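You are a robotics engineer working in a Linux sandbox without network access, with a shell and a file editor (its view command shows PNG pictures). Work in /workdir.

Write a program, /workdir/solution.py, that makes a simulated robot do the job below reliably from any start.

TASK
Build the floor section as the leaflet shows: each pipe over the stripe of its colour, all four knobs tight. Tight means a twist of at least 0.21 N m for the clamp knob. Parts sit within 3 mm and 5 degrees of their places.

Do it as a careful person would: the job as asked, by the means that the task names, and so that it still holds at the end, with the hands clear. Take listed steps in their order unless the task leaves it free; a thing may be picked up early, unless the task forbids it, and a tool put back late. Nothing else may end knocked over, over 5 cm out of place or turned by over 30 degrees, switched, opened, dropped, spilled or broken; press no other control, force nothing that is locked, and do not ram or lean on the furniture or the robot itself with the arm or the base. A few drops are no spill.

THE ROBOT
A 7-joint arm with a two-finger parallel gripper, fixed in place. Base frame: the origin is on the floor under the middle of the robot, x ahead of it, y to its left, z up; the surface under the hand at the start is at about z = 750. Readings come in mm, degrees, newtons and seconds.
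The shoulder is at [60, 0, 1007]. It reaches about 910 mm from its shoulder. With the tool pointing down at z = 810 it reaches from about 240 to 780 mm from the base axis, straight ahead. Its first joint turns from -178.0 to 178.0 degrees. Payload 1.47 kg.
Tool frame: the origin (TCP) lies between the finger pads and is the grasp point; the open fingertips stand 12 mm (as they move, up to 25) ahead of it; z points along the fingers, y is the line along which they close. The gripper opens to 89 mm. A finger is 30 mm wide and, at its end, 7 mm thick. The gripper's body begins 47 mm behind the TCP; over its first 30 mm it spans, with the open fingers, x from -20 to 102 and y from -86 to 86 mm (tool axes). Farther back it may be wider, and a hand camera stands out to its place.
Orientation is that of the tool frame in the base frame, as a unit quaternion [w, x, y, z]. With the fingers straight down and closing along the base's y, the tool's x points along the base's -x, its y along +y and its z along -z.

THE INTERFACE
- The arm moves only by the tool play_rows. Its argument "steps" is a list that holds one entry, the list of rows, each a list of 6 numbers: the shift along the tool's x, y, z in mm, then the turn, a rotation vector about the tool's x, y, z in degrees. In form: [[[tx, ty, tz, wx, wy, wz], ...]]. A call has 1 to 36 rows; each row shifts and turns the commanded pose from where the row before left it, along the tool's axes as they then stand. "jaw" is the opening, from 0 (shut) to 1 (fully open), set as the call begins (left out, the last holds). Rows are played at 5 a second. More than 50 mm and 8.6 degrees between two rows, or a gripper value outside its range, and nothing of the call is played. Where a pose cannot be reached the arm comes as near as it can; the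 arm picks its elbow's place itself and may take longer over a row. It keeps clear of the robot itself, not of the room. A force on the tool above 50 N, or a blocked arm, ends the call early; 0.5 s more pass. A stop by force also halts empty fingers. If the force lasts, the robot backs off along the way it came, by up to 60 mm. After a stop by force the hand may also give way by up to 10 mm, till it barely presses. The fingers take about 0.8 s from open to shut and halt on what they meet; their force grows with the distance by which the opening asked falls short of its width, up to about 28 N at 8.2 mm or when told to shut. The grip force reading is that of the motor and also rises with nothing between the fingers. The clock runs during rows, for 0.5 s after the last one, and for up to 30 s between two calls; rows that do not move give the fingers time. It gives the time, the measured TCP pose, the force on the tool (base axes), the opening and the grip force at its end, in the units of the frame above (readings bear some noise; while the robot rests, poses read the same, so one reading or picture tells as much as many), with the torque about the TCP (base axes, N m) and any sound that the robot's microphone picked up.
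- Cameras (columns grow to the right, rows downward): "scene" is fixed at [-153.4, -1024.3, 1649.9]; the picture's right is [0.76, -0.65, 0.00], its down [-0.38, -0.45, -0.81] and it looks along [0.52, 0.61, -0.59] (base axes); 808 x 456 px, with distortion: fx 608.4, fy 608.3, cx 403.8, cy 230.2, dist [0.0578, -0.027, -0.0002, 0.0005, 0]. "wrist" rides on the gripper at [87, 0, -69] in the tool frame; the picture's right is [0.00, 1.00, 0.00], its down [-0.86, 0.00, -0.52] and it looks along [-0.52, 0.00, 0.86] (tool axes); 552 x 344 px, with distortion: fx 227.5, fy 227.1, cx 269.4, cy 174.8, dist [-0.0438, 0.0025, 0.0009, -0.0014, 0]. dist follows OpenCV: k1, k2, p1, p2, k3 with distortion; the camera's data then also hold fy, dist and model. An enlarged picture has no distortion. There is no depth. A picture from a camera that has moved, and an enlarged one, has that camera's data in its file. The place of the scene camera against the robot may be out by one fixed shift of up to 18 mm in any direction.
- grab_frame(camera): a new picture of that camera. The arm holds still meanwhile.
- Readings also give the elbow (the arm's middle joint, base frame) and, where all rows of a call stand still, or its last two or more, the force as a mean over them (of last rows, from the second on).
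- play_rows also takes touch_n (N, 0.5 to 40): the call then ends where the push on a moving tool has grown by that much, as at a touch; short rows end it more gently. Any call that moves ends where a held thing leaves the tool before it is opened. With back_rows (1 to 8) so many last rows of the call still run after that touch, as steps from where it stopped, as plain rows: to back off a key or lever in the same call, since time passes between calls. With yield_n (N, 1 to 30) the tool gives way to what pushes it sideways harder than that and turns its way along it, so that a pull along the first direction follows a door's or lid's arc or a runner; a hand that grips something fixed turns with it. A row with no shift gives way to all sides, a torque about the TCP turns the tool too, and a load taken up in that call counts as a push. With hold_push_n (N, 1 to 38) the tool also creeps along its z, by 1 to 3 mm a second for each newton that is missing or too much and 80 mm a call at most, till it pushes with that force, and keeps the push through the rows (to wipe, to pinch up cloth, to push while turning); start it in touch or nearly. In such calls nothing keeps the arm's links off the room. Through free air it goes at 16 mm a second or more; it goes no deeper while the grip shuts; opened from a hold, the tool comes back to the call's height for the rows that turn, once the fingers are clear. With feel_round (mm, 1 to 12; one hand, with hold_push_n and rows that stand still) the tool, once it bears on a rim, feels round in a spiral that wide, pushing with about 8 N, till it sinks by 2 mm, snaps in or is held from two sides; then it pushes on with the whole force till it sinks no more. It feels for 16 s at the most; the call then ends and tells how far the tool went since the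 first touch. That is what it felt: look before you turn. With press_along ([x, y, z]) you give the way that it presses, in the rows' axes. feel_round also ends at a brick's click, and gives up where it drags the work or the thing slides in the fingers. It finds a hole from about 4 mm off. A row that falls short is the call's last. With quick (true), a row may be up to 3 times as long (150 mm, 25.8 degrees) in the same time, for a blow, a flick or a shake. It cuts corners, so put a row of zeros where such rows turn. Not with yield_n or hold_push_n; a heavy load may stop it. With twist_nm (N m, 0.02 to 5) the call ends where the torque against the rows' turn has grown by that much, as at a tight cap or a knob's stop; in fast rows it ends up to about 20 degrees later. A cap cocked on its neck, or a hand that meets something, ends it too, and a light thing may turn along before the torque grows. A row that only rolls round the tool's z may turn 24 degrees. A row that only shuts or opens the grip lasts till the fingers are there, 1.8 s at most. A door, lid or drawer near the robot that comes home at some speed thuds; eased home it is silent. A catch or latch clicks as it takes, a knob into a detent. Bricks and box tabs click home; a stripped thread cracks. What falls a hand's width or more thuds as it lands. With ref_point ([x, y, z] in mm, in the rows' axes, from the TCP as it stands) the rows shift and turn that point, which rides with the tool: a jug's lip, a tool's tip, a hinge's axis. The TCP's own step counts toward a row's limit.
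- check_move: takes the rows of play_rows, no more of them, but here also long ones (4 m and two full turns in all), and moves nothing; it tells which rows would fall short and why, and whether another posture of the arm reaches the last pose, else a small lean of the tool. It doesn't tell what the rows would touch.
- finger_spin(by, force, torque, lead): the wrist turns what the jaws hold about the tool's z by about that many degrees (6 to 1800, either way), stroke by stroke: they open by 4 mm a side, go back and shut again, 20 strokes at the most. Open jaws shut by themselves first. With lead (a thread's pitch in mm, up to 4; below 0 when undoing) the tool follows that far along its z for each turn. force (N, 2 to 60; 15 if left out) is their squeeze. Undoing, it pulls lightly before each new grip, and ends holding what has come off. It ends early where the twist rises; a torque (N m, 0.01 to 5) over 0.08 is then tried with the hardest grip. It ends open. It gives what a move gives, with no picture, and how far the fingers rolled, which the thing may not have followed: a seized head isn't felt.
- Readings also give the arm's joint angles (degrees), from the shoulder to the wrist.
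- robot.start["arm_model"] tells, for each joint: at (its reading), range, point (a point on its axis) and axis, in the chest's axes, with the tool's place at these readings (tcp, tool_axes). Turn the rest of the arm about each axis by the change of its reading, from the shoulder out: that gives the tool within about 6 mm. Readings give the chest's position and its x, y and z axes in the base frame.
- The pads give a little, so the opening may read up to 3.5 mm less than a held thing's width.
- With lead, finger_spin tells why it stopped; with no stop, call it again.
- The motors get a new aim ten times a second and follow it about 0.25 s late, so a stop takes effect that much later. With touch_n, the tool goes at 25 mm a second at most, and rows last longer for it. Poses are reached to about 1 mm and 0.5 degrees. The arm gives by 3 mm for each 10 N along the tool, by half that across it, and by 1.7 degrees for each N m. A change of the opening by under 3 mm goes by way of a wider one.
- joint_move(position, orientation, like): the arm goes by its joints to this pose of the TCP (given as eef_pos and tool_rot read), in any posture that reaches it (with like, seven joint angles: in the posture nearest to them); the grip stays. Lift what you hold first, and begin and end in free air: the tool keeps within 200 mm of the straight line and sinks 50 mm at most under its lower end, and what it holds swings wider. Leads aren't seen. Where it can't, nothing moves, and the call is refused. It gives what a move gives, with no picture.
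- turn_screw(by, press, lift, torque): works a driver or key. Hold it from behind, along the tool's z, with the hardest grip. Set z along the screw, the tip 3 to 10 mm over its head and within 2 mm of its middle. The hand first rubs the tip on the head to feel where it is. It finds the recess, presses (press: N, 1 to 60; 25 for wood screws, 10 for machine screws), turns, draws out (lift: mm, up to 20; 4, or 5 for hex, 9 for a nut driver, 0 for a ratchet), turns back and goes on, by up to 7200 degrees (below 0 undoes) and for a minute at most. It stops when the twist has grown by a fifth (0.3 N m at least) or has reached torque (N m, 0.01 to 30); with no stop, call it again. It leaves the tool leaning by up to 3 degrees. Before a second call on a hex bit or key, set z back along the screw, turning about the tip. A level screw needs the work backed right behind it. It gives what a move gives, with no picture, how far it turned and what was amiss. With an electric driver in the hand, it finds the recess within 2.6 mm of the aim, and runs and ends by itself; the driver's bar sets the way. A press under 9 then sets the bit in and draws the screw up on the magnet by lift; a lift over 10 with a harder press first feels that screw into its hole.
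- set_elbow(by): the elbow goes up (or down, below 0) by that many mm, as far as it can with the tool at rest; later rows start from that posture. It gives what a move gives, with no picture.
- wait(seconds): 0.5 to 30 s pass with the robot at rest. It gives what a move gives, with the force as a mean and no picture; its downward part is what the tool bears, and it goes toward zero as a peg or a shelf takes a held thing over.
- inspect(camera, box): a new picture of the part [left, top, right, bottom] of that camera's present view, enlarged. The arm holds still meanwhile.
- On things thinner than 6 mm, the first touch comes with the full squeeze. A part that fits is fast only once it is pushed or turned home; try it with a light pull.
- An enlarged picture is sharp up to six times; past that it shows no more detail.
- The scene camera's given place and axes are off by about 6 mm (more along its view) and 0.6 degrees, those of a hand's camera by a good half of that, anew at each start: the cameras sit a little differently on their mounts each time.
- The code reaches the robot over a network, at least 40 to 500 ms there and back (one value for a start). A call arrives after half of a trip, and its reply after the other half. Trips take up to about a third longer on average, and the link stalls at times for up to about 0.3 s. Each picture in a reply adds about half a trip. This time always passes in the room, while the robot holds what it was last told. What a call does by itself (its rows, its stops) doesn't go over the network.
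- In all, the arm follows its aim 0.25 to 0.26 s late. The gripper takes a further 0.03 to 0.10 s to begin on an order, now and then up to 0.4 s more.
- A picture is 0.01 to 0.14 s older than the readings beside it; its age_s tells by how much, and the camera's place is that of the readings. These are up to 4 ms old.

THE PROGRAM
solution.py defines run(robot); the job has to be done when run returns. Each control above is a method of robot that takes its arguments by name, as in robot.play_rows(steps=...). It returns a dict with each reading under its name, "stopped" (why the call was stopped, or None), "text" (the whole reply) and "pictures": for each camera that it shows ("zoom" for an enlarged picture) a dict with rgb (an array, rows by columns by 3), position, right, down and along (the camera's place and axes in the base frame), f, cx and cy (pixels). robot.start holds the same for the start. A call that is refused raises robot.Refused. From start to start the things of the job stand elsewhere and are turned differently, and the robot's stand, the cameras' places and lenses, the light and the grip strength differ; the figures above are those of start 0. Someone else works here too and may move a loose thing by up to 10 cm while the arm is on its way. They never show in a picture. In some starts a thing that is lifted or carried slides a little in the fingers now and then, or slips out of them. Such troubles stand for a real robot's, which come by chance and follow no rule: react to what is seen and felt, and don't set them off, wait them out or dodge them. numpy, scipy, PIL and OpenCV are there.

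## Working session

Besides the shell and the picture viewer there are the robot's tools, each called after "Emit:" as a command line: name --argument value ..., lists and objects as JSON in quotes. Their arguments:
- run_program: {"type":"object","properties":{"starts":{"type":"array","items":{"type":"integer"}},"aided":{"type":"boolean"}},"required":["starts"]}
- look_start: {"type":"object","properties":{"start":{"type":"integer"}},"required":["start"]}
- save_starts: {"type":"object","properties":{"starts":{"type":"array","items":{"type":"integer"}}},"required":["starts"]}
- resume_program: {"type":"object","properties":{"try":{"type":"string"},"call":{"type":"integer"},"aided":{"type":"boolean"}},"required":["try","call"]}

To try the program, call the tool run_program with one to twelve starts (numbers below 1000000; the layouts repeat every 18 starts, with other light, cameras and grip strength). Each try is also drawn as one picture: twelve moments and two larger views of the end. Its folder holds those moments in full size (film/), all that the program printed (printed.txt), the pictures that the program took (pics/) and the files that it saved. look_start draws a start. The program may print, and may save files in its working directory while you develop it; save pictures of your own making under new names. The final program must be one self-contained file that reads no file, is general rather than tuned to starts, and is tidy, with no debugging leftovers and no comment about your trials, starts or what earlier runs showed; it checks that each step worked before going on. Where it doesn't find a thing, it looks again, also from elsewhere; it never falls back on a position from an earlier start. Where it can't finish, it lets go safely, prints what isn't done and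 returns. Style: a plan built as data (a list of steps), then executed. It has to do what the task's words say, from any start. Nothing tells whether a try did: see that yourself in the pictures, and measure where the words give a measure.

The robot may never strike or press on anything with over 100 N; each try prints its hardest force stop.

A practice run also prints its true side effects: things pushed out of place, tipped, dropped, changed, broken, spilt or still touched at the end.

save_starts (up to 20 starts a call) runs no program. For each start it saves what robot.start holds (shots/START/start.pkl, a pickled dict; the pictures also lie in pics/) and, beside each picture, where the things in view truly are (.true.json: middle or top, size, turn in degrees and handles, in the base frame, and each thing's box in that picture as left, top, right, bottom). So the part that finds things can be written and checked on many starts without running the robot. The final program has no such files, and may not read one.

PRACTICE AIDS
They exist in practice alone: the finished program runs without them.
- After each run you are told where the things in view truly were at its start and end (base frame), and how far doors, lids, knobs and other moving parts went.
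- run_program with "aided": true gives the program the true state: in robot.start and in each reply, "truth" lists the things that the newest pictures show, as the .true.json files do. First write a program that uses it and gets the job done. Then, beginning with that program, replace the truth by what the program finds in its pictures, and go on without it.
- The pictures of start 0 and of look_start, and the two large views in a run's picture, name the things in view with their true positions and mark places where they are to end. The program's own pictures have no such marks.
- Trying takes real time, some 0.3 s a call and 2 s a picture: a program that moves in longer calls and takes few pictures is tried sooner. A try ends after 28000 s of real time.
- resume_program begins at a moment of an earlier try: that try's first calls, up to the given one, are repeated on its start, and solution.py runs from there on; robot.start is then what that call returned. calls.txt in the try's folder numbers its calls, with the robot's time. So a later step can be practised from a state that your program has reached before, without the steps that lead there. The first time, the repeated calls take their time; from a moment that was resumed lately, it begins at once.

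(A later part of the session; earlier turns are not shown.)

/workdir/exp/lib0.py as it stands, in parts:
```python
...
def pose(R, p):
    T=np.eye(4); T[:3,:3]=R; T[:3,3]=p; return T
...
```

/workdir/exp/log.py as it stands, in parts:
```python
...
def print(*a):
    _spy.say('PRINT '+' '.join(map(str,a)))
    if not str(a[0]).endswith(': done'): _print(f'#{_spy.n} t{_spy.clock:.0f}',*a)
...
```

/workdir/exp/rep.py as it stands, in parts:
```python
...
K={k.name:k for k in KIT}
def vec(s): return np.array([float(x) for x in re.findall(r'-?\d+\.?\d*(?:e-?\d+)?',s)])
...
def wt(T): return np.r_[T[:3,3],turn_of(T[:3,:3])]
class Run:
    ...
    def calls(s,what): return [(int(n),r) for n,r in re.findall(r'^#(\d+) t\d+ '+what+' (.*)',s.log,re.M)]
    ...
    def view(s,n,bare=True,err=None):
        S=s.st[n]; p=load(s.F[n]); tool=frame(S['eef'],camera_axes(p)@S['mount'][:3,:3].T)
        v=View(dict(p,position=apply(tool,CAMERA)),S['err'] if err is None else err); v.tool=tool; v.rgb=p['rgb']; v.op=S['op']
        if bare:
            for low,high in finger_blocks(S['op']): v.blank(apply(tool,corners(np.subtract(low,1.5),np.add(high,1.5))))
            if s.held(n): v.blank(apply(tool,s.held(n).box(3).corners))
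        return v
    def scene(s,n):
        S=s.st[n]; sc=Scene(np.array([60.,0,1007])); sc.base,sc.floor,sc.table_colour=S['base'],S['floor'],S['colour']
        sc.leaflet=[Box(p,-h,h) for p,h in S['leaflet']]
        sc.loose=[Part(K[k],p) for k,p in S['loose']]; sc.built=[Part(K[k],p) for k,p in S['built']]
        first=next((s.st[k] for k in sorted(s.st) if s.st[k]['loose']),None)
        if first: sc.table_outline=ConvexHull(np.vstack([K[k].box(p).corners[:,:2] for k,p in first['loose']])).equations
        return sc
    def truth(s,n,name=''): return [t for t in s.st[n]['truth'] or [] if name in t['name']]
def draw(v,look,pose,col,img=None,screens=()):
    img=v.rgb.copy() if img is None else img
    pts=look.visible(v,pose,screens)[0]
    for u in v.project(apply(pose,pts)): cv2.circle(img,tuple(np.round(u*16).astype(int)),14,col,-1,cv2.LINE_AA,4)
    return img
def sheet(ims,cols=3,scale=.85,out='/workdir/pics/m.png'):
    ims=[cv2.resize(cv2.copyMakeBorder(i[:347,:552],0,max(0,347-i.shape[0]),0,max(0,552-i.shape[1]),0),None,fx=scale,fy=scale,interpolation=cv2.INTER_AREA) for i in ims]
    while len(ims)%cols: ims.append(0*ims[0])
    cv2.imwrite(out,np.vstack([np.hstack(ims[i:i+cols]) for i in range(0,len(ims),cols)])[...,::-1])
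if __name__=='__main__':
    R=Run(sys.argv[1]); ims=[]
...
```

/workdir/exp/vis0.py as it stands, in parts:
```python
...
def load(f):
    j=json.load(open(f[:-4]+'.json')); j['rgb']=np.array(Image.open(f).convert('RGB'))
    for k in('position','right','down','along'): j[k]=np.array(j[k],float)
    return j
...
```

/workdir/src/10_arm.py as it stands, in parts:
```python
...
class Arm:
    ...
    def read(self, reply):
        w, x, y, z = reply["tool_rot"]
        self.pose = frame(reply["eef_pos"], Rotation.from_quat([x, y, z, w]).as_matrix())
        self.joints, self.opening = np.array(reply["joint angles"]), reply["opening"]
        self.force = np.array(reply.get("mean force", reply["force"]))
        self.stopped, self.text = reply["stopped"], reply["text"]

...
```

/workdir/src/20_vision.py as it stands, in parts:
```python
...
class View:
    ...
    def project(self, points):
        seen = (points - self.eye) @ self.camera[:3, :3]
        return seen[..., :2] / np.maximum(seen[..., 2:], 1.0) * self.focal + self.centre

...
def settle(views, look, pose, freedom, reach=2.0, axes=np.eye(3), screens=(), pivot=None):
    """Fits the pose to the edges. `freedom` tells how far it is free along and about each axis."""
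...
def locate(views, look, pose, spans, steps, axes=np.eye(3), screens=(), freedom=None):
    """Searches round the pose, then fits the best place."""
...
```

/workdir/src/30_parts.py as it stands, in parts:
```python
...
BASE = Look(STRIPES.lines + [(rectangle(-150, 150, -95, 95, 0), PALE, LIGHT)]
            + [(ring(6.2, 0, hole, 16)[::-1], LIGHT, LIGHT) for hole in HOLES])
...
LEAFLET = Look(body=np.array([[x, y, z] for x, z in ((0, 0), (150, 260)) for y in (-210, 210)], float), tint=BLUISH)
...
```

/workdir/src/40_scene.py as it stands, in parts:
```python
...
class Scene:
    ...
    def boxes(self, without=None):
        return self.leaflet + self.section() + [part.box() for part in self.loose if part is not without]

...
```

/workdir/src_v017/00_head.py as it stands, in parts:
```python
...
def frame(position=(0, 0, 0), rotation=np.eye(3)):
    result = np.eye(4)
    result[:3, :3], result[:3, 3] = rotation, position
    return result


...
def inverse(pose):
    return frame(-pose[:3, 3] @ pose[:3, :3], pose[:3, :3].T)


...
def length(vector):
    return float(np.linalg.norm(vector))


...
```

```bash
cd /workdir && for s in 18 27 31; do echo == $s; cut -c1-220 runs/019_start$s/log.txt | head -40; cat runs/019_start$s/printed.txt | head; done
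```

```text
== 18
   #1 t1 play_rows 2 {} [290.3, -266.8, 1099.2] F[-0.4, -0.1, -0.9] op88.8 g0.0 
   #2 t4 joint_move  {} [399.7, 20.0, 1115.0] F[0.6, 0.2, -0.1] op88.8 g0.1 
   #3 t5 play_rows 3 {} [428.4, 22.3, 1103.6] F[-0.2, 0.6, -0.6] op88.8 g0.1 
   #5 t12 play_rows 9 {} [712.1, -47.1, 1179.7] F[-0.2, -0.2, -0.3] op88.8 g0.3 
   #7 t17 play_rows 22 {} [590.1, -95.1, 934.6] F[0.5, -0.7, -0.2] op88.8 g0.0 
   #9 t25 play_rows 36 {} [599.0, -4.3, 934.1] F[-0.6, -0.3, -0.1] op88.8 g0.1 
   #10 t26 play_rows 1 {} [599.3, -4.3, 934.8] F[0.4, 0.2, 0.1] op88.8 g0.1 
   #12 t31 play_rows 22 {} [521.3, -44.2, 934.2] F[1.1, 0.4, 0.0] op88.8 g0.0 
   #14 t33 play_rows 6 {'jaw': 0.0} [572.7, -46.9, 916.2] F[-0.4, -0.9, 0.3] op0.0 g20.6 
   #15 t35 play_rows 5 {} [572.6, -48.6, 815.2] F[0.2, -1.6, 0.5] op0.0 g20.9 
   #16 t37 play_rows 8 {'touch_n': 3} [573.1, -49.2, 800.4] F[-0.9, 1.3, 0.5] op0.0 g22.2 ['stopped in row 7: TOUCH']
#16 t37 PRINT too few views show the base
   #17 t39 play_rows 6 {} [571.6, -48.5, 915.7] F[-1.0, 0.5, -0.7] op0.0 g20.8 
   #18 t40 play_rows 2 {} [569.4, -49.2, 976.9] F[0.9, 0.2, 0.3] op0.0 g21.3 
#18 t40 PRINT Not done: fit dowel 1, fit dowel 2, fit dowel 3, fit dowel 4, fit dowel 5, fit dowel 6, fit joist 1, fit joist 2, fit joist 3, fit red pipe 1, fit blue pipe 1, fit guard 1, fit guard 2, fit guard 3, fit bat
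calls 18 pics 5 clock 40.0 cpu 5
== 27
   #1 t1 play_rows 3 {} [436.2, 103.5, 1100.0] F[0.7, 0.1, -0.3] op89.0 g0.0 
   #2 t5 joint_move  {} [400.1, 19.8, 1115.0] F[0.1, -0.2, 0.5] op89.0 g0.2 
   #3 t6 play_rows 3 {} [427.6, 19.8, 1103.5] F[0.1, 0.4, -0.2] op89.0 g0.0 
   #5 t13 play_rows 9 {} [649.3, 148.2, 1189.4] F[-0.1, -0.1, 0.4] op89.0 g0.1 
   #7 t19 play_rows 24 {} [504.1, 111.8, 934.7] F[0.7, -0.2, -0.1] op89.0 g0.1 
   #9 t28 play_rows 36 {} [473.0, 199.1, 934.3] F[0.8, 0.0, 0.6] op89.0 g0.0 
   #10 t28 play_rows 1 {} [473.1, 199.1, 934.3] F[-0.1, 1.2, -0.2] op89.0 g0.0 
   #12 t34 play_rows 22 {} [420.6, 130.9, 934.2] F[-0.1, 0.3, 0.5] op89.0 g0.1 
   #14 t36 play_rows 7 {'jaw': 0.0} [468.1, 148.3, 915.7] F[-0.2, -1.1, -0.2] op0.0 g20.5 
   #15 t38 play_rows 5 {} [468.5, 148.2, 813.8] F[-0.3, 0.4, -0.1] op0.0 g20.6 
   #16 t40 play_rows 8 {'touch_n': 3} [468.7, 148.3, 800.2] F[0.9, -0.2, 1.3] op0.0 g20.9 ['stopped in row 7: TOUCH']
#16 t40 PRINT too few views show the base
   #17 t42 play_rows 6 {} [467.3, 148.5, 915.8] F[-0.4, 0.4, -0.1] op0.0 g20.5 
   #18 t44 play_rows 2 {} [467.7, 148.2, 975.5] F[0.1, 0.5, -0.4] op0.0 g20.3 
#18 t44 PRINT Not done: fit dowel 1, fit dowel 2, fit dowel 3, fit dowel 4, fit dowel 5, fit dowel 6, fit joist 1, fit joist 2, fit joist 3, fit red pipe 1, fit blue pipe 1, fit guard 1, fit guard 2, fit guard 3, fit bat
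calls 18 pics 5 clock 43.7 cpu 5
== 31
   #1 t1 play_rows 2 {} [439.5, 304.3, 1100.1] F[0.3, -0.2, -0.1] op88.8 g0.1 
   #2 t5 joint_move  {} [399.9, 19.6, 1115.3] F[0.0, 0.1, -0.3] op88.8 g0.1 
   #3 t6 play_rows 3 {} [427.9, 19.6, 1103.7] F[0.1, 0.7, 0.4] op88.8 g0.0 
   #5 t13 play_rows 9 {} [696.9, 31.0, 1189.4] F[-0.3, 0.2, 0.5] op88.8 g0.2 
   #7 t19 play_rows 22 {} [540.5, -13.2, 934.2] F[0.3, -0.1, 0.6] op88.8 g0.0 
   #9 t27 play_rows 36 {} [534.4, 79.7, 934.2] F[-0.1, 0.5, 0.2] op88.8 g0.1 
   #10 t28 play_rows 1 {} [534.5, 79.7, 934.1] F[1.1, 0.9, -0.6] op88.8 g0.1 
   #12 t34 play_rows 22 {} [464.8, 29.1, 934.3] F[0.0, 0.1, -0.4] op88.8 g0.0 
   #14 t36 play_rows 5 {'jaw': 0.0} [516.6, 33.2, 916.2] F[0.9, 0.0, 0.4] op0.0 g20.2 
   #15 t38 play_rows 5 {} [515.1, 32.7, 815.8] F[0.3, -0.5, 0.9] op0.0 g19.3 
   #16 t40 play_rows 8 {'touch_n': 3} [516.7, 32.9, 800.3] F[-0.4, 0.3, 1.1] op0.0 g20.1 ['stopped in row 7: TOUCH']
#16 t40 PRINT too few views show the base
   #17 t42 play_rows 6 {} [515.8, 32.6, 914.7] F[-0.4, 0.5, 0.2] op0.0 g20.3 
   #18 t43 play_rows 2 {} [516.1, 32.6, 975.3] F[-0.2, 0.4, -0.8] op0.0 g19.5 
#18 t43 PRINT Not done: fit dowel 1, fit dowel 2, fit dowel 3, fit dowel 4, fit dowel 5, fit dowel 6, fit joist 1, fit joist 2, fit joist 3, fit red pipe 1, fit blue pipe 1, fit guard 1, fit guard 2, fit guard 3, fit bat
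calls 18 pics 5 clock 43.3 cpu 5
```

```bash
cd /workdir && cat > exp/c1.py <<'E'
exec(open('/workdir/exp/rep.py').read().split("if __name__")[0])
ims=[]
for name in ['019_start18','019_start27','019_start31','019_start19']:
    R=Run(name); ns=sorted(R.st)[:5]; print(name,ns)
    S=R.st[ns[-1]]; base=S['base']; print(wt(base))
    for n in [ns[0]]+ns[2:]:
        v=R.view(n); sc=R.scene(ns[-1])
        f=locate([v], BASE, base, [14, 14, 0, 0, 0, 2], [1.5, 1.5, 1, 1, 1, 1], screens=sc.boxes(), freedom=[9, 9, 9, 0, 0, 3])
        print(n,round(f.support,2),f.count,wt(inverse(base)@f.pose))
        ims.append(draw(v,BASE,f.pose,(255,0,0)))
sheet(ims,4,.8)
E
OMP_NUM_THREADS=1 python3 exp/c1.py
```

```text
019_start18 [4, 6, 8, 11, 13]
[572.5 -48.4 776.    0.    0.  -85. ]
4 1.0 536 [ 0.3  0.3 -1.4  0.   0.  -0. ]
8 0.92 48 [-4.9 -3.7 -0.2  0.   0.  -0. ]
11 1.0 421 [ 1.4 -6.3 -2.   0.   0.  -0.1]
13 0.98 518 [ 0.  -0.6 -2.4  0.   0.  -0.1]
019_start27 [4, 6, 8, 11, 13]
[468.3 148.  776.    0.    0.  -88.4]
4 1.0 547 [-0.4 -0.  -5.   0.   0.  -0. ]
8 0.5 431 [ 1.2 -2.6 -4.6  0.   0.   0. ]
11 0.81 357 [ 2.4 -0.8 -4.8  0.   0.  -0. ]
13 0.66 494 [-0.2 -1.  -4.5  0.   0.  -0. ]
019_start31 [4, 6, 8, 11, 13]
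[516.2  32.1 776.    0.    0.  -87.9]
4 1.0 548 [-0.1  0.1 -5.2  0.   0.  -0. ]
8 0.69 402 [ 1.1  0.5 -4.8  0.   0.   0. ]
11 0.73 391 [-0.2  1.  -4.6  0.   0.  -0. ]
13 0.63 534 [ 0.3 -0.4 -4.2  0.   0.  -0. ]
019_start19 [4, 6, 8, 11, 13]
[ 499.1 -108.8  776.     0.     0.    90. ]
4 1.0 554 [-0.3 -0.  -4.8  0.   0.  -0. ]
8 0.83 366 [-0.9  0.3 -4.   0.   0.  -0. ]
11 0.72 424 [-1.1 -0.  -3.7  0.   0.  -0. ]
13 0.65 506 [-0.7 -0.3 -3.9  0.   0.  -0. ]
```

View /workdir/pics/m.png

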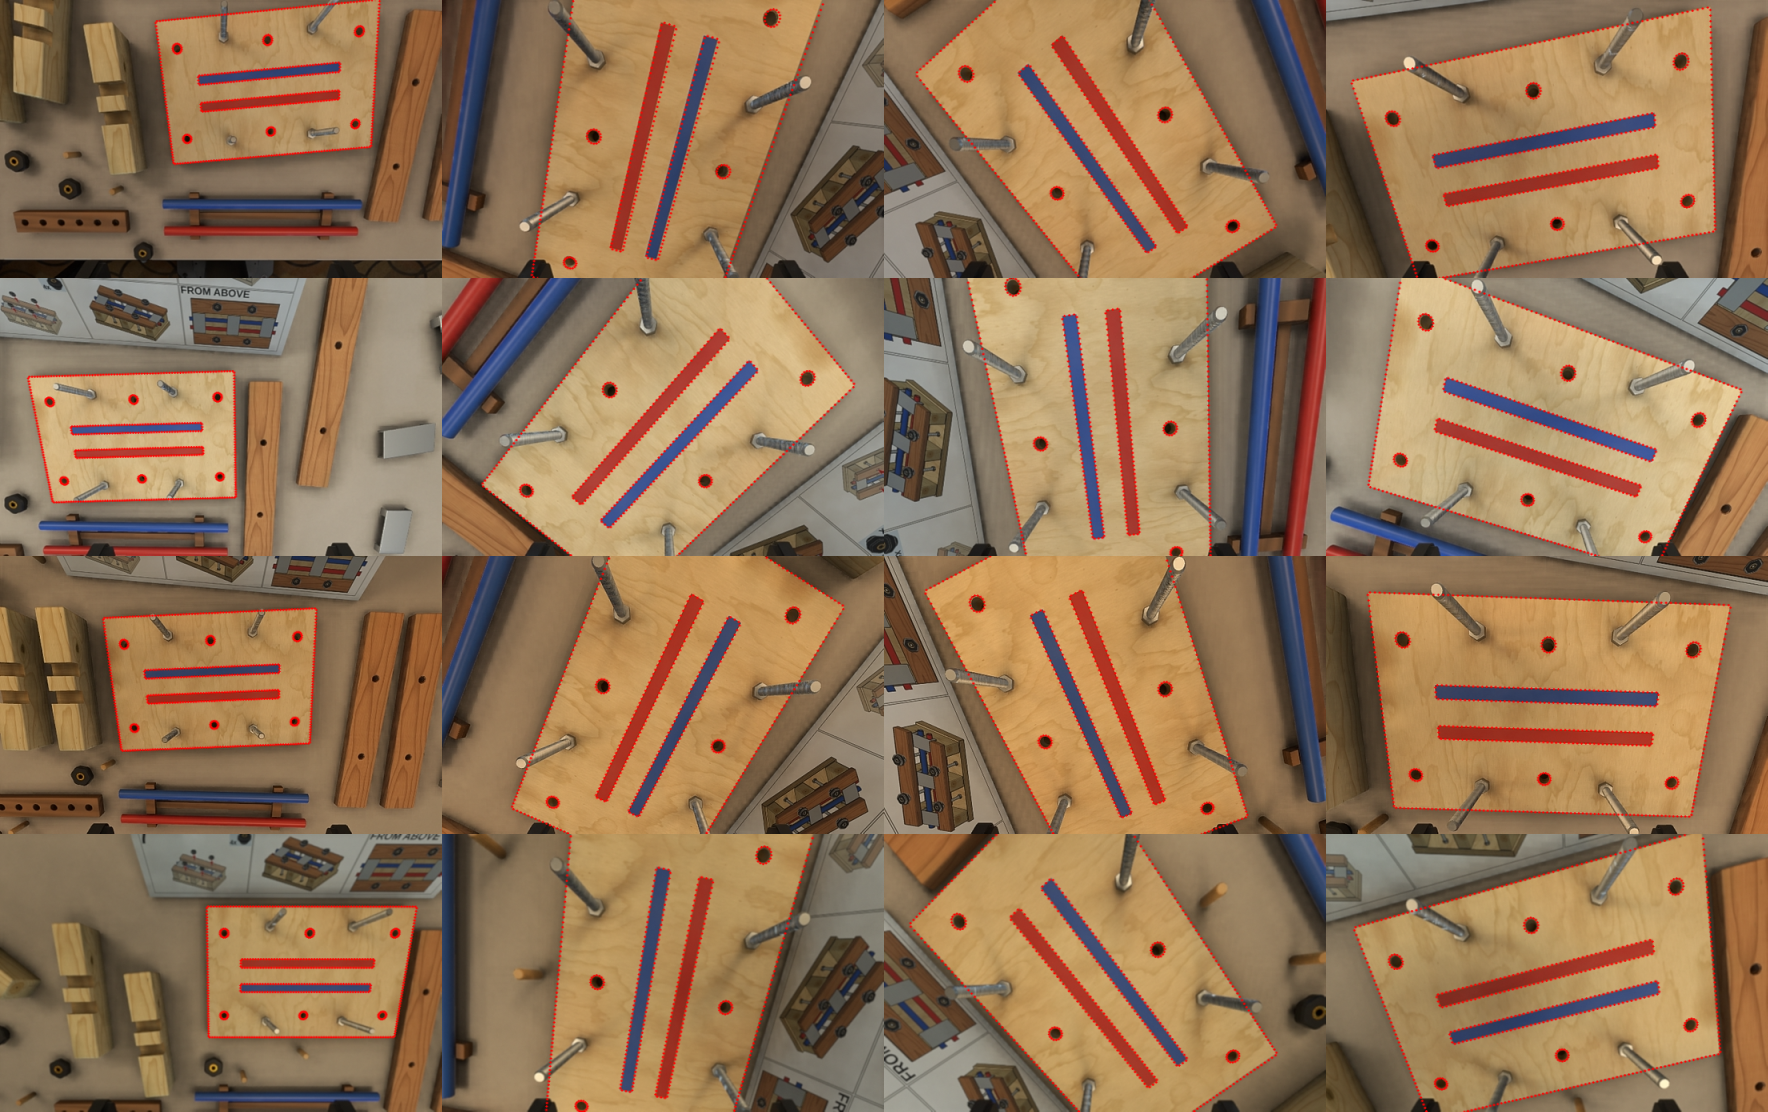

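```bash
cd /workdir && cat > exp/c1.py <<'E'
exec(open('/workdir/exp/rep.py').read().split("if __name__")[0])
ims=[]
for name in sorted(glob.glob('/workdir/runs/019_*')):
    name=name.split('/')[-1]
    R=Run(name); ns=sorted(R.st)[:5]; 
    S=R.st[ns[-1]]; base=S['base']; sc=R.scene(ns[-1])
    t=[t for n in ns for t in R.truth(n) if 'leaf' in t['name']]
    print(name,wt(base),'leaf',wt(sc.leaflet[1].pose@frame([-235,0,-60])),t[:1])
    out=[]
    for n in [ns[0]]+ns[2:]:
        v=R.view(n)
        f=locate([v], BASE, base, [14, 14, 0, 0, 0, 2], [1.5, 1.5, 1, 1, 1, 1], screens=sc.boxes(), freedom=[9, 9, 9, 2, 2, 3])
        g=settle([v],BASE,f.pose,[9,9,9,2,2,3],2.5,screens=sc.boxes())
        out.append(f'{f.support:.2f} {g.support:.2f} {g.count}')
    print('   ',out)
    v=R.view(ns[1]); ims.append(draw(v,LEAFLET,sc.leaflet[1].pose@frame([-235,0,-60]),(255,0,0)))
sheet(ims,4,.7)
E
OMP_NUM_THREADS=1 python3 exp/c1.py
```

```text
019_start18 [572.5 -48.4 776.    0.    0.  -85. ] leaf [710.2 -35.8 750.    0.    0.    0.6] []
    ['1.00 1.00 534', '0.97 0.95 93', '1.00 1.00 356', '0.99 0.99 385']
019_start19 [ 499.1 -108.8  776.     0.     0.    90. ] leaf [610.3 -82.  750.    0.    0.   -0.3] []
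    ['1.00 0.00 0', '0.83 0.00 0', '0.72 0.00 0', '0.65 0.00 0']
019_start21 [434.5  20.2 776.   -0.   -0.  -91.8] leaf [593.8 -21.9 750.    0.    0.   -2.9] []
    ['1.00 1.00 530', '0.95 1.00 9', '0.97 0.78 392', '0.81 0.00 0']
019_start22 [429.3  65.9 776.    0.    0.  -89.7] leaf [602.8  64.2 750.    0.    0.    1. ] []
    ['1.00 1.00 547', '1.00 1.00 415', '0.97 0.99 376', '1.00 1.00 518']
019_start23 [543.7  17.3 776.    0.    0.   83.8] leaf [699.4  37.2 750.    0.    0.    2.2] []
    ['1.00 1.00 419', '0.97 0.98 64', '0.98 0.86 385', '0.96 0.96 303']
019_start24 [474.8  43.5 776.    0.    0.  -89.5] leaf [593.2  29.1 750.    0.    0.    1.4] []
    ['1.00 1.00 549', '1.00 1.00 406', '0.99 0.99 383', '1.00 1.00 523']
019_start26 [536.8 -92.1 776.    0.    0.  -85.3] leaf [666.2 -86.7 750.    0.    0.   -1.4] []
    ['1.00 1.00 545', '0.98 0.98 368', '0.98 0.98 430', '0.98 0.98 500']
019_start27 [468.3 148.  776.    0.    0.  -88.4] leaf [604.4 139.8 750.    0.    0.   -3.3] []
    ['1.00 0.00 0', '0.53 0.87 139', '0.63 0.55 109', '0.67 0.00 0']
019_start28 [556.4 133.  776.   -0.   -0.  -90.5] leaf [699.4  98.2 750.    0.    0.    3.2] []
    ['1.00 1.00 546', '1.00 1.00 422', '0.98 0.98 364', '1.00 1.00 500']
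019_start30 [503.9  69.  776.   -0.   -0.  -96.7] leaf [658.8  59.2 750.    0.    0.   -4.6] []
    ['1.00 1.00 554', '0.98 0.98 425', '0.95 0.96 367', '0.99 0.99 496']
019_start31 [516.2  32.1 776.    0.    0.  -87.9] leaf [648.1  31.  750.    0.    0.   -4.5] []
    ['1.00 0.00 0', '0.57 0.00 0', '0.74 0.00 0', '0.63 0.00 0']
019_start34 [493.1  20.5 776.   -0.   -0.  -94.9] leaf [648.5 -28.3 750.    0.    0.   -3.6] []
    ['1.00 1.00 444', '0.98 0.84 411', '1.00 1.00 52', '0.78 1.00 46']
```

View /workdir/pics/m.png

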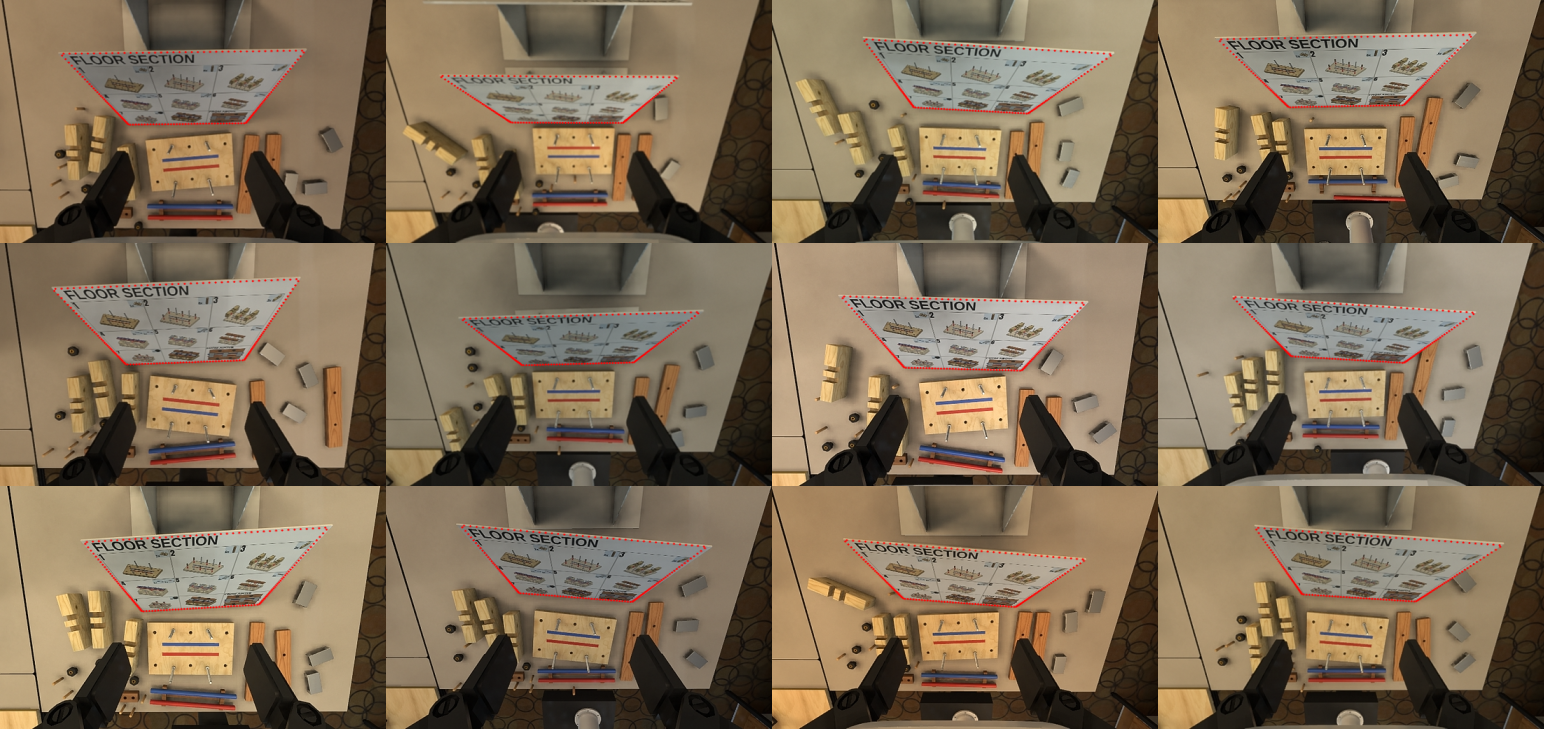

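```bash
cd /workdir && grep -l "left the tool" runs/0*/log.txt | grep -v "019_\|018_" | while read f; do echo "== $f"; grep -n "PRINT.*left the tool" $f | cut -c1-140; done; echo; for f in runs/019_*/log.txt; do echo "== $f"; grep "PRINT" $f | grep -v ": done\|harness\|skip\|SKIPPED" | cut -c1-150 | awk '{$1="";$2="";$3=""; print}' | sort | uniq -c; done
```

```text
== runs/017_start4/log.txt
317:#297 t456 PRINT fit blue pipe 1: stopped in row 7: the held thing left the tool; the commanded pose is now the measured one
== runs/017_start5/log.txt
139:#145 t275 PRINT while getting clear: stopped in row 11: the held thing left the tool; the commanded pose is now the measured one
== runs/017_start6/log.txt
175:#169 t347 PRINT fit dowel 6: stopped in row 17: the held thing left the tool; the commanded pose is now the measured one
== runs/017_start8/log.txt
40:#56 t135 PRINT fit dowel 1: stopped in row 13: the held thing left the tool; the commanded pose is now the measured one
233:#228 t430 PRINT fit joist 1: stopped in row 7: the held thing left the tool; the commanded pose is now the measured one

== runs/019_start18/log.txt
      1    Not done: fit dowel 1, fit dowel 2, fit dowel 3, fit dowel 4, fit dowel 5, fit dowel 6, fit joist 1, fit joist 2, fit joist 3, fit red p
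      1    too few views show the base
== runs/019_start19/log.txt
      1    The floor section is built.
      3    fit batten 1: it does not go in
      1    fit knob 4: the spot chosen for a new grip is not bare
      1    fit red pipe 1: the part is not to be made out in the fingers
== runs/019_start21/log.txt
      1    The floor section is built.
      3    fit dowel 2: the hand touched something 40 mm above the grip
      2    fit dowel 3: the hand touched something 40 mm above the grip
      1    fit guard 1: stopped in row 5: the held thing left the tool; the commanded pose is now the measured one
      1    fit joist 1: the part is not where it was seen before
      3    fit red pipe 1: there is no clear way for the hand
== runs/019_start22/log.txt
      1    The floor section is built.
      1    fit guard 1: the part is not to be seen in its place
      2    fit guard 1: the part is not where it was seen before
      3    fit joist 1: it does not go in
      1    fit joist 3: the hand touched something 26 mm above the grip
      1    fit joist 3: the part is not where it was seen before
      1    fit knob 3: the part is not to be seen in its place
      3    fit knob 4: no such part is to be seen
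      3    fit red pipe 1: there is no clear way for the hand
== runs/019_start23/log.txt
      1    The floor section is built.
      1    fit knob 2: the hand touched something 29 mm above the grip
      1    fit knob 2: the part is not where it was seen before
      1    fit red pipe 1: the part sits 3.6 mm from its place
== runs/019_start24/log.txt
      1    The floor section is built.
      1    fit batten 1: the hand touched something 11 mm above the grip
      1    fit guard 1: stopped in row 10: the held thing left the tool; the commanded pose is now the measured one
      1    fit guard 3: stopped in row 5: the held thing left the tool; the commanded pose is now the measured one
      2    fit knob 2: it does not go in
      1    fit knob 2: the part is not to be made out in the fingers
      1    fit red pipe 1: stopped in row 1: the held thing left the tool; the commanded pose is now the measured one
      2    fit red pipe 1: there is no clear way for the hand
== runs/019_start26/log.txt
      1    The floor section is built.
      1    fit guard 2: the fingers closed to 0 mm, not to 44
      1    fit guard 2: the part is not where it was seen before
      1    fit joist 2: it does not go in
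      1    fit joist 2: the part is not where it was seen before
      1    fit knob 2: it does not go in
      1    fit knob 2: the part is not to be made out in the fingers
      1    fit knob 2: the part is not where it was seen before
      1    fit red pipe 1: the part sits 3.8 mm from its place
== runs/019_start27/log.txt
      1    Not done: fit dowel 1, fit dowel 2, fit dowel 3, fit dowel 4, fit dowel 5, fit dowel 6, fit joist 1, fit joist 2, fit joist 3, fit red p
      1    too few views show the base
== runs/019_start28/log.txt
      1    The floor section is built.
      1    fit batten 1: the hand touched something 12 mm above the grip
      3    fit knob 2: the hand touched something 54 mm above the grip
      3    fit knob 3: the hand touched something 54 mm above the grip
== runs/019_start30/log.txt
      1    The floor section is built.
      1    fit guard 1: stopped in row 10: the force on the tool passed its limit at 50 N (the readings are from after the stop); the commanded p
      1    fit red pipe 1: the part is not to be made out in the fingers
== runs/019_start31/log.txt
      1    Not done: fit dowel 1, fit dowel 2, fit dowel 3, fit dowel 4, fit dowel 5, fit dowel 6, fit joist 1, fit joist 2, fit joist 3, fit red p
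      1    too few views show the base
== runs/019_start34/log.txt
      1    The floor section is built.
      1    fit knob 1: the part is not where it was seen before
      1    fit red pipe 1: the part sits 2.3 mm from its place
```

```bash
cd /workdir && cat > exp/drops.py <<'E'
exec(open('/workdir/exp/rep.py').read().split("if __name__")[0])
def all_drops():
    out=[]
    for name in sorted(glob.glob('/workdir/runs/01[89]_*')):
        name=name.split('/')[-1]; R=Run(name); ns=sorted(R.st)
        searches=[n for n,_ in R.calls('search')]
        for n,r in R.calls('DROPPED'):
            kind=K[r.split(' from')[0]]; frm=vec(r.split('from')[1])
            end=next((m for m in searches if m>n),None)
            if end is None: continue
            pics=[m for m in ns if n<m<=end]
            if not pics: continue
            sc=R.scene(pics[0]); known=[p.pose for p in sc.loose if p.kind is kind]+[sc.base@p.pose for p in sc.built if p.kind is kind]
            before={}
            for m in ns:
                if m<n:
                    for t in R.truth(m): before[t['name']]=t
            now={}
            for m in pics:
                for t in R.truth(m): now[t['name']]=t
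            c=[t for t in now.values() if kind.name in t['name'] and 'holder' not in t['name'] and (t['name'] not in before or length(np.subtract(t['centre'],before[t['name']]['centre']))>3) and all(length(P[:3,3]-t['centre'])>4 for P in known)]
            out.append(dict(run=name,n=n,kind=kind.name,frm=frm,pics=pics,true=c))
    return out
if __name__=='__main__':
    D=all_drops(); pickle.dump(D,open('/workdir/exp/drops.pkl','wb'))
    for k in K:
        print('==',k)
        for i,d in enumerate(D):
            if d['kind']==k: print(i,d['run'][-2:],len(d['pics']),d['frm'].round(0),[(np.round(t['centre']).astype(int).tolist(),t['tilt']) for t in d['true']])
    print(D[0]['true'])
E
OMP_NUM_THREADS=1 python3 exp/drops.py
```

```text
== joist
5 19 4 [557. 203. 892.] [([587, 143, 769], 90)]
17 21 4 [557. 437. 866.] []
39 23 4 [578. 279. 891.] [([572, 347, 769], 90)]
50 24 4 [470. 324. 886.] [([471, 325, 781], 0)]
61 26 4 [543. 279. 866.] [([553, 280, 794], 8)]
71 28 4 [565. 433. 867.] [([560, 427, 781], 0)]
81 30 4 [501. -33. 924.] [([501, -31, 812], 44)]
93 34 4 [495. 293. 883.] [([482, 256, 781], 0)]
== batten
9 19 4 [ 414. -403.  844.] []
21 21 4 [370.  18. 901.] []
32 22 4 [ 481. -243.  845.] []
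43 23 4 [ 640. -167.  901.] []
53 24 4 [405.  41. 901.] []
64 26 4 [ 468. -254.  901.] []
75 28 4 [513. -12. 901.] []
85 30 4 [456.  31. 901.] []
97 34 4 [457. -80. 901.] []
== red pipe
== blue pipe
6 19 4 [ 443. -112.  900.] [([444, -113, 847], 0)]
18 21 4 [421.   7. 900.] [([415, -61, 815], 20)]
29 22 4 [406.  68. 900.] [([410, 81, 830], 105)]
40 23 4 [386.  12. 849.] [([395, 19, 769], 55)]
51 24 4 [421.   9. 900.] [([428, -42, 820], 31)]
62 26 4 [342. -85. 830.] [([349, -84, 769], 43)]
72 28 4 [574. 130. 900.] [([572, 130, 830], 60)]
82 30 4 [480.  68. 900.] [([521, 67, 848], 95)]
94 34 4 [348.  27. 900.] [([303, 38, 770], 48)]
== dowel holder
== guard
7 19 4 [ 485. -357.  882.] []
8 19 4 [ 499. -202.  901.] [([481, -171, 785], 180)]
19 21 4 [ 521. -318.  844.] [([528, -322, 759], 180)]
20 21 4 [ 434. -109.  901.] []
30 22 4 [520. -17. 902.] [([533, 12, 774], 23)]
31 22 4 [ 441. -106.  902.] []
41 23 4 [ 662. -315.  854.] []
42 23 4 [ 672. -140.  904.] [([652, -129, 759], 0)]
52 24 4 [ 464. -340.  857.] []
63 26 4 [ 541. -217.  901.] [([609, -208, 785], 180)]
73 28 4 [ 592. -121.  886.] []
74 28 4 [555.   6. 901.] [([556, 168, 852], 19)]
83 30 4 [ 617. -105.  902.] [([613, -87, 759], 180)]
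84 30 4 [482. -54. 901.] []
95 34 4 [ 454. -363.  856.] []
96 34 4 [ 629. -340.  844.] [([629, -335, 759], 0)]
== knob
10 19 4 [350.  32. 820.] []
11 19 4 [436. -21. 902.] []
12 19 4 [583.  76. 902.] []
13 19 4 [227.  70. 845.] []
22 21 4 [507.  74. 904.] []
23 21 4 [504. -46. 902.] []
24 21 4 [372.  77. 902.] []
25 21 4 [411.  36. 902.] []
33 22 4 [320. 294. 826.] []
34 22 4 [382. 332. 855.] []
35 22 10 [359. 124. 881.] []
44 23 4 [480.  -0. 902.] []
45 23 4 [604. 313. 864.] []
46 23 4 [591. 302. 864.] []
54 24 4 [455. 193. 902.] []
55 24 4 [542. -17. 902.] []
56 24 4 [547. 303. 862.] []
57 24 4 [640. 412. 817.] []
65 26 4 [564.  44. 902.] []
66 26 4 [418. 262. 855.] []
67 26 4 [521. 135. 897.] []
76 28 4 [557. 259. 902.] []
77 28 4 [471. 398. 856.] []
86 30 4 [571. 122. 902.] []
87 30 4 [397. 352. 847.] []
88 30 4 [466. 304. 896.] []
89 30 4 [520. 460. 845.] []
98 34 4 [613. 184. 902.] []
99 34 4 [500. 427. 818.] []
100 34 4 [423. -34. 903.] []
== dowel
0 t3 4 [328. 198. 830.] []
1 t3 4 [583. 132. 908.] []
2 19 4 [554. -69. 912.] [([538, -39, 781], 90)]
3 19 4 [294. 356. 829.] []
4 19 4 [559.  15. 912.] []
14 21 4 [491.  98. 912.] []
15 21 4 [375. 270. 866.] [([353, 241, 755], 90)]
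16 21 4 [496. 429. 858.] []
26 22 4 [395. 246. 912.] []
27 22 4 [488. -61. 888.] []
28 22 4 [447. 182. 912.] []
36 23 4 [606.  50. 912.] []
37 23 4 [414. 401. 868.] []
38 23 4 [621. 133. 913.] [([657, 173, 755], 90)]
47 24 4 [515. 261. 894.] []
48 24 4 [499. 257. 896.] []
49 24 4 [450. 118. 912.] []
58 26 4 [471. -98. 912.] []
59 26 4 [620. 300. 866.] [([704, 294, 755], 90)]
60 26 4 [438. 428. 828.] []
68 28 4 [495. 131. 912.] []
69 28 4 [619.  40. 912.] []
70 28 4 [517. 471. 868.] []
78 30 4 [425. 116. 912.] []
79 30 4 [579.  71. 912.] []
80 30 4 [482. 181. 912.] [([477, 244, 755], 90)]
90 34 4 [474. 468. 855.] []
91 34 4 [600.  84. 912.] []
92 34 4 [396. 366. 855.] []
[]
```

```bash
cd /workdir && cat > exp/show.py <<'E'
exec(open('/workdir/exp/rep.py').read().split("if __name__")[0])
D=pickle.load(open('/workdir/exp/drops.pkl','rb')); RR={}
def run_of(d): return RR.setdefault(d['run'],None) or RR.__setitem__(d['run'],Run(d['run'])) or RR[d['run']]
if __name__=='__main__':
    ims=[]
    for i,d in enumerate(D):
        if d['kind'] in sys.argv[3:]:
            v=run_of(d).view(d['pics'][1]); im=v.rgb.copy(); cv2.putText(im,str(i),(4,30),0,1,(255,255,0),2)
            u=v.project(np.r_[d['frm'][:2],790]); cv2.circle(im,tuple(u.astype(int)),4,(0,255,0),2); ims.append(im)
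    sheet(ims,int(sys.argv[1]),float(sys.argv[2]))
E
python3 exp/show.py 5 .68 joist batten "blue pipe"; python3 - <<'E'
import pickle
st=pickle.load(open('/workdir/runs/019_start28/state.pkl','rb'))
ks=sorted(st)
for k in ks[100:104]: print(k,[t['name'] for t in st[k]['truth']])
E
```

```text
389 ['floor section base', 'fluted dowel', 'fluted dowel', 'fluted dowel', 'fluted dowel', 'fluted dowel', 'fluted dowel', 'notched joist', 'pipe guard', 'notched joist', 'pipe guard', 'notched joist', 'pipe guard', 'red pipe', 'blue pipe', 'floor batten']
390 ['floor section base', 'fluted dowel', 'fluted dowel', 'fluted dowel', 'fluted dowel', 'fluted dowel', 'fluted dowel', 'notched joist', 'pipe guard', 'notched joist', 'pipe guard', 'notched joist', 'pipe guard', 'red pipe', 'blue pipe', 'floor batten']
392 ['floor section base', 'fluted dowel', 'fluted dowel', 'fluted dowel', 'fluted dowel', 'fluted dowel', 'fluted dowel', 'notched joist', 'pipe guard', 'notched joist', 'pipe guard', 'notched joist', 'pipe guard', 'red pipe', 'blue pipe', 'floor batten']
404 ['floor section base', 'fluted dowel', 'fluted dowel', 'fluted dowel', 'fluted dowel', 'fluted dowel', 'fluted dowel', 'notched joist', 'pipe guard', 'notched joist', 'pipe guard', 'notched joist', 'pipe guard', 'red pipe', 'blue pipe', 'floor batten']
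```

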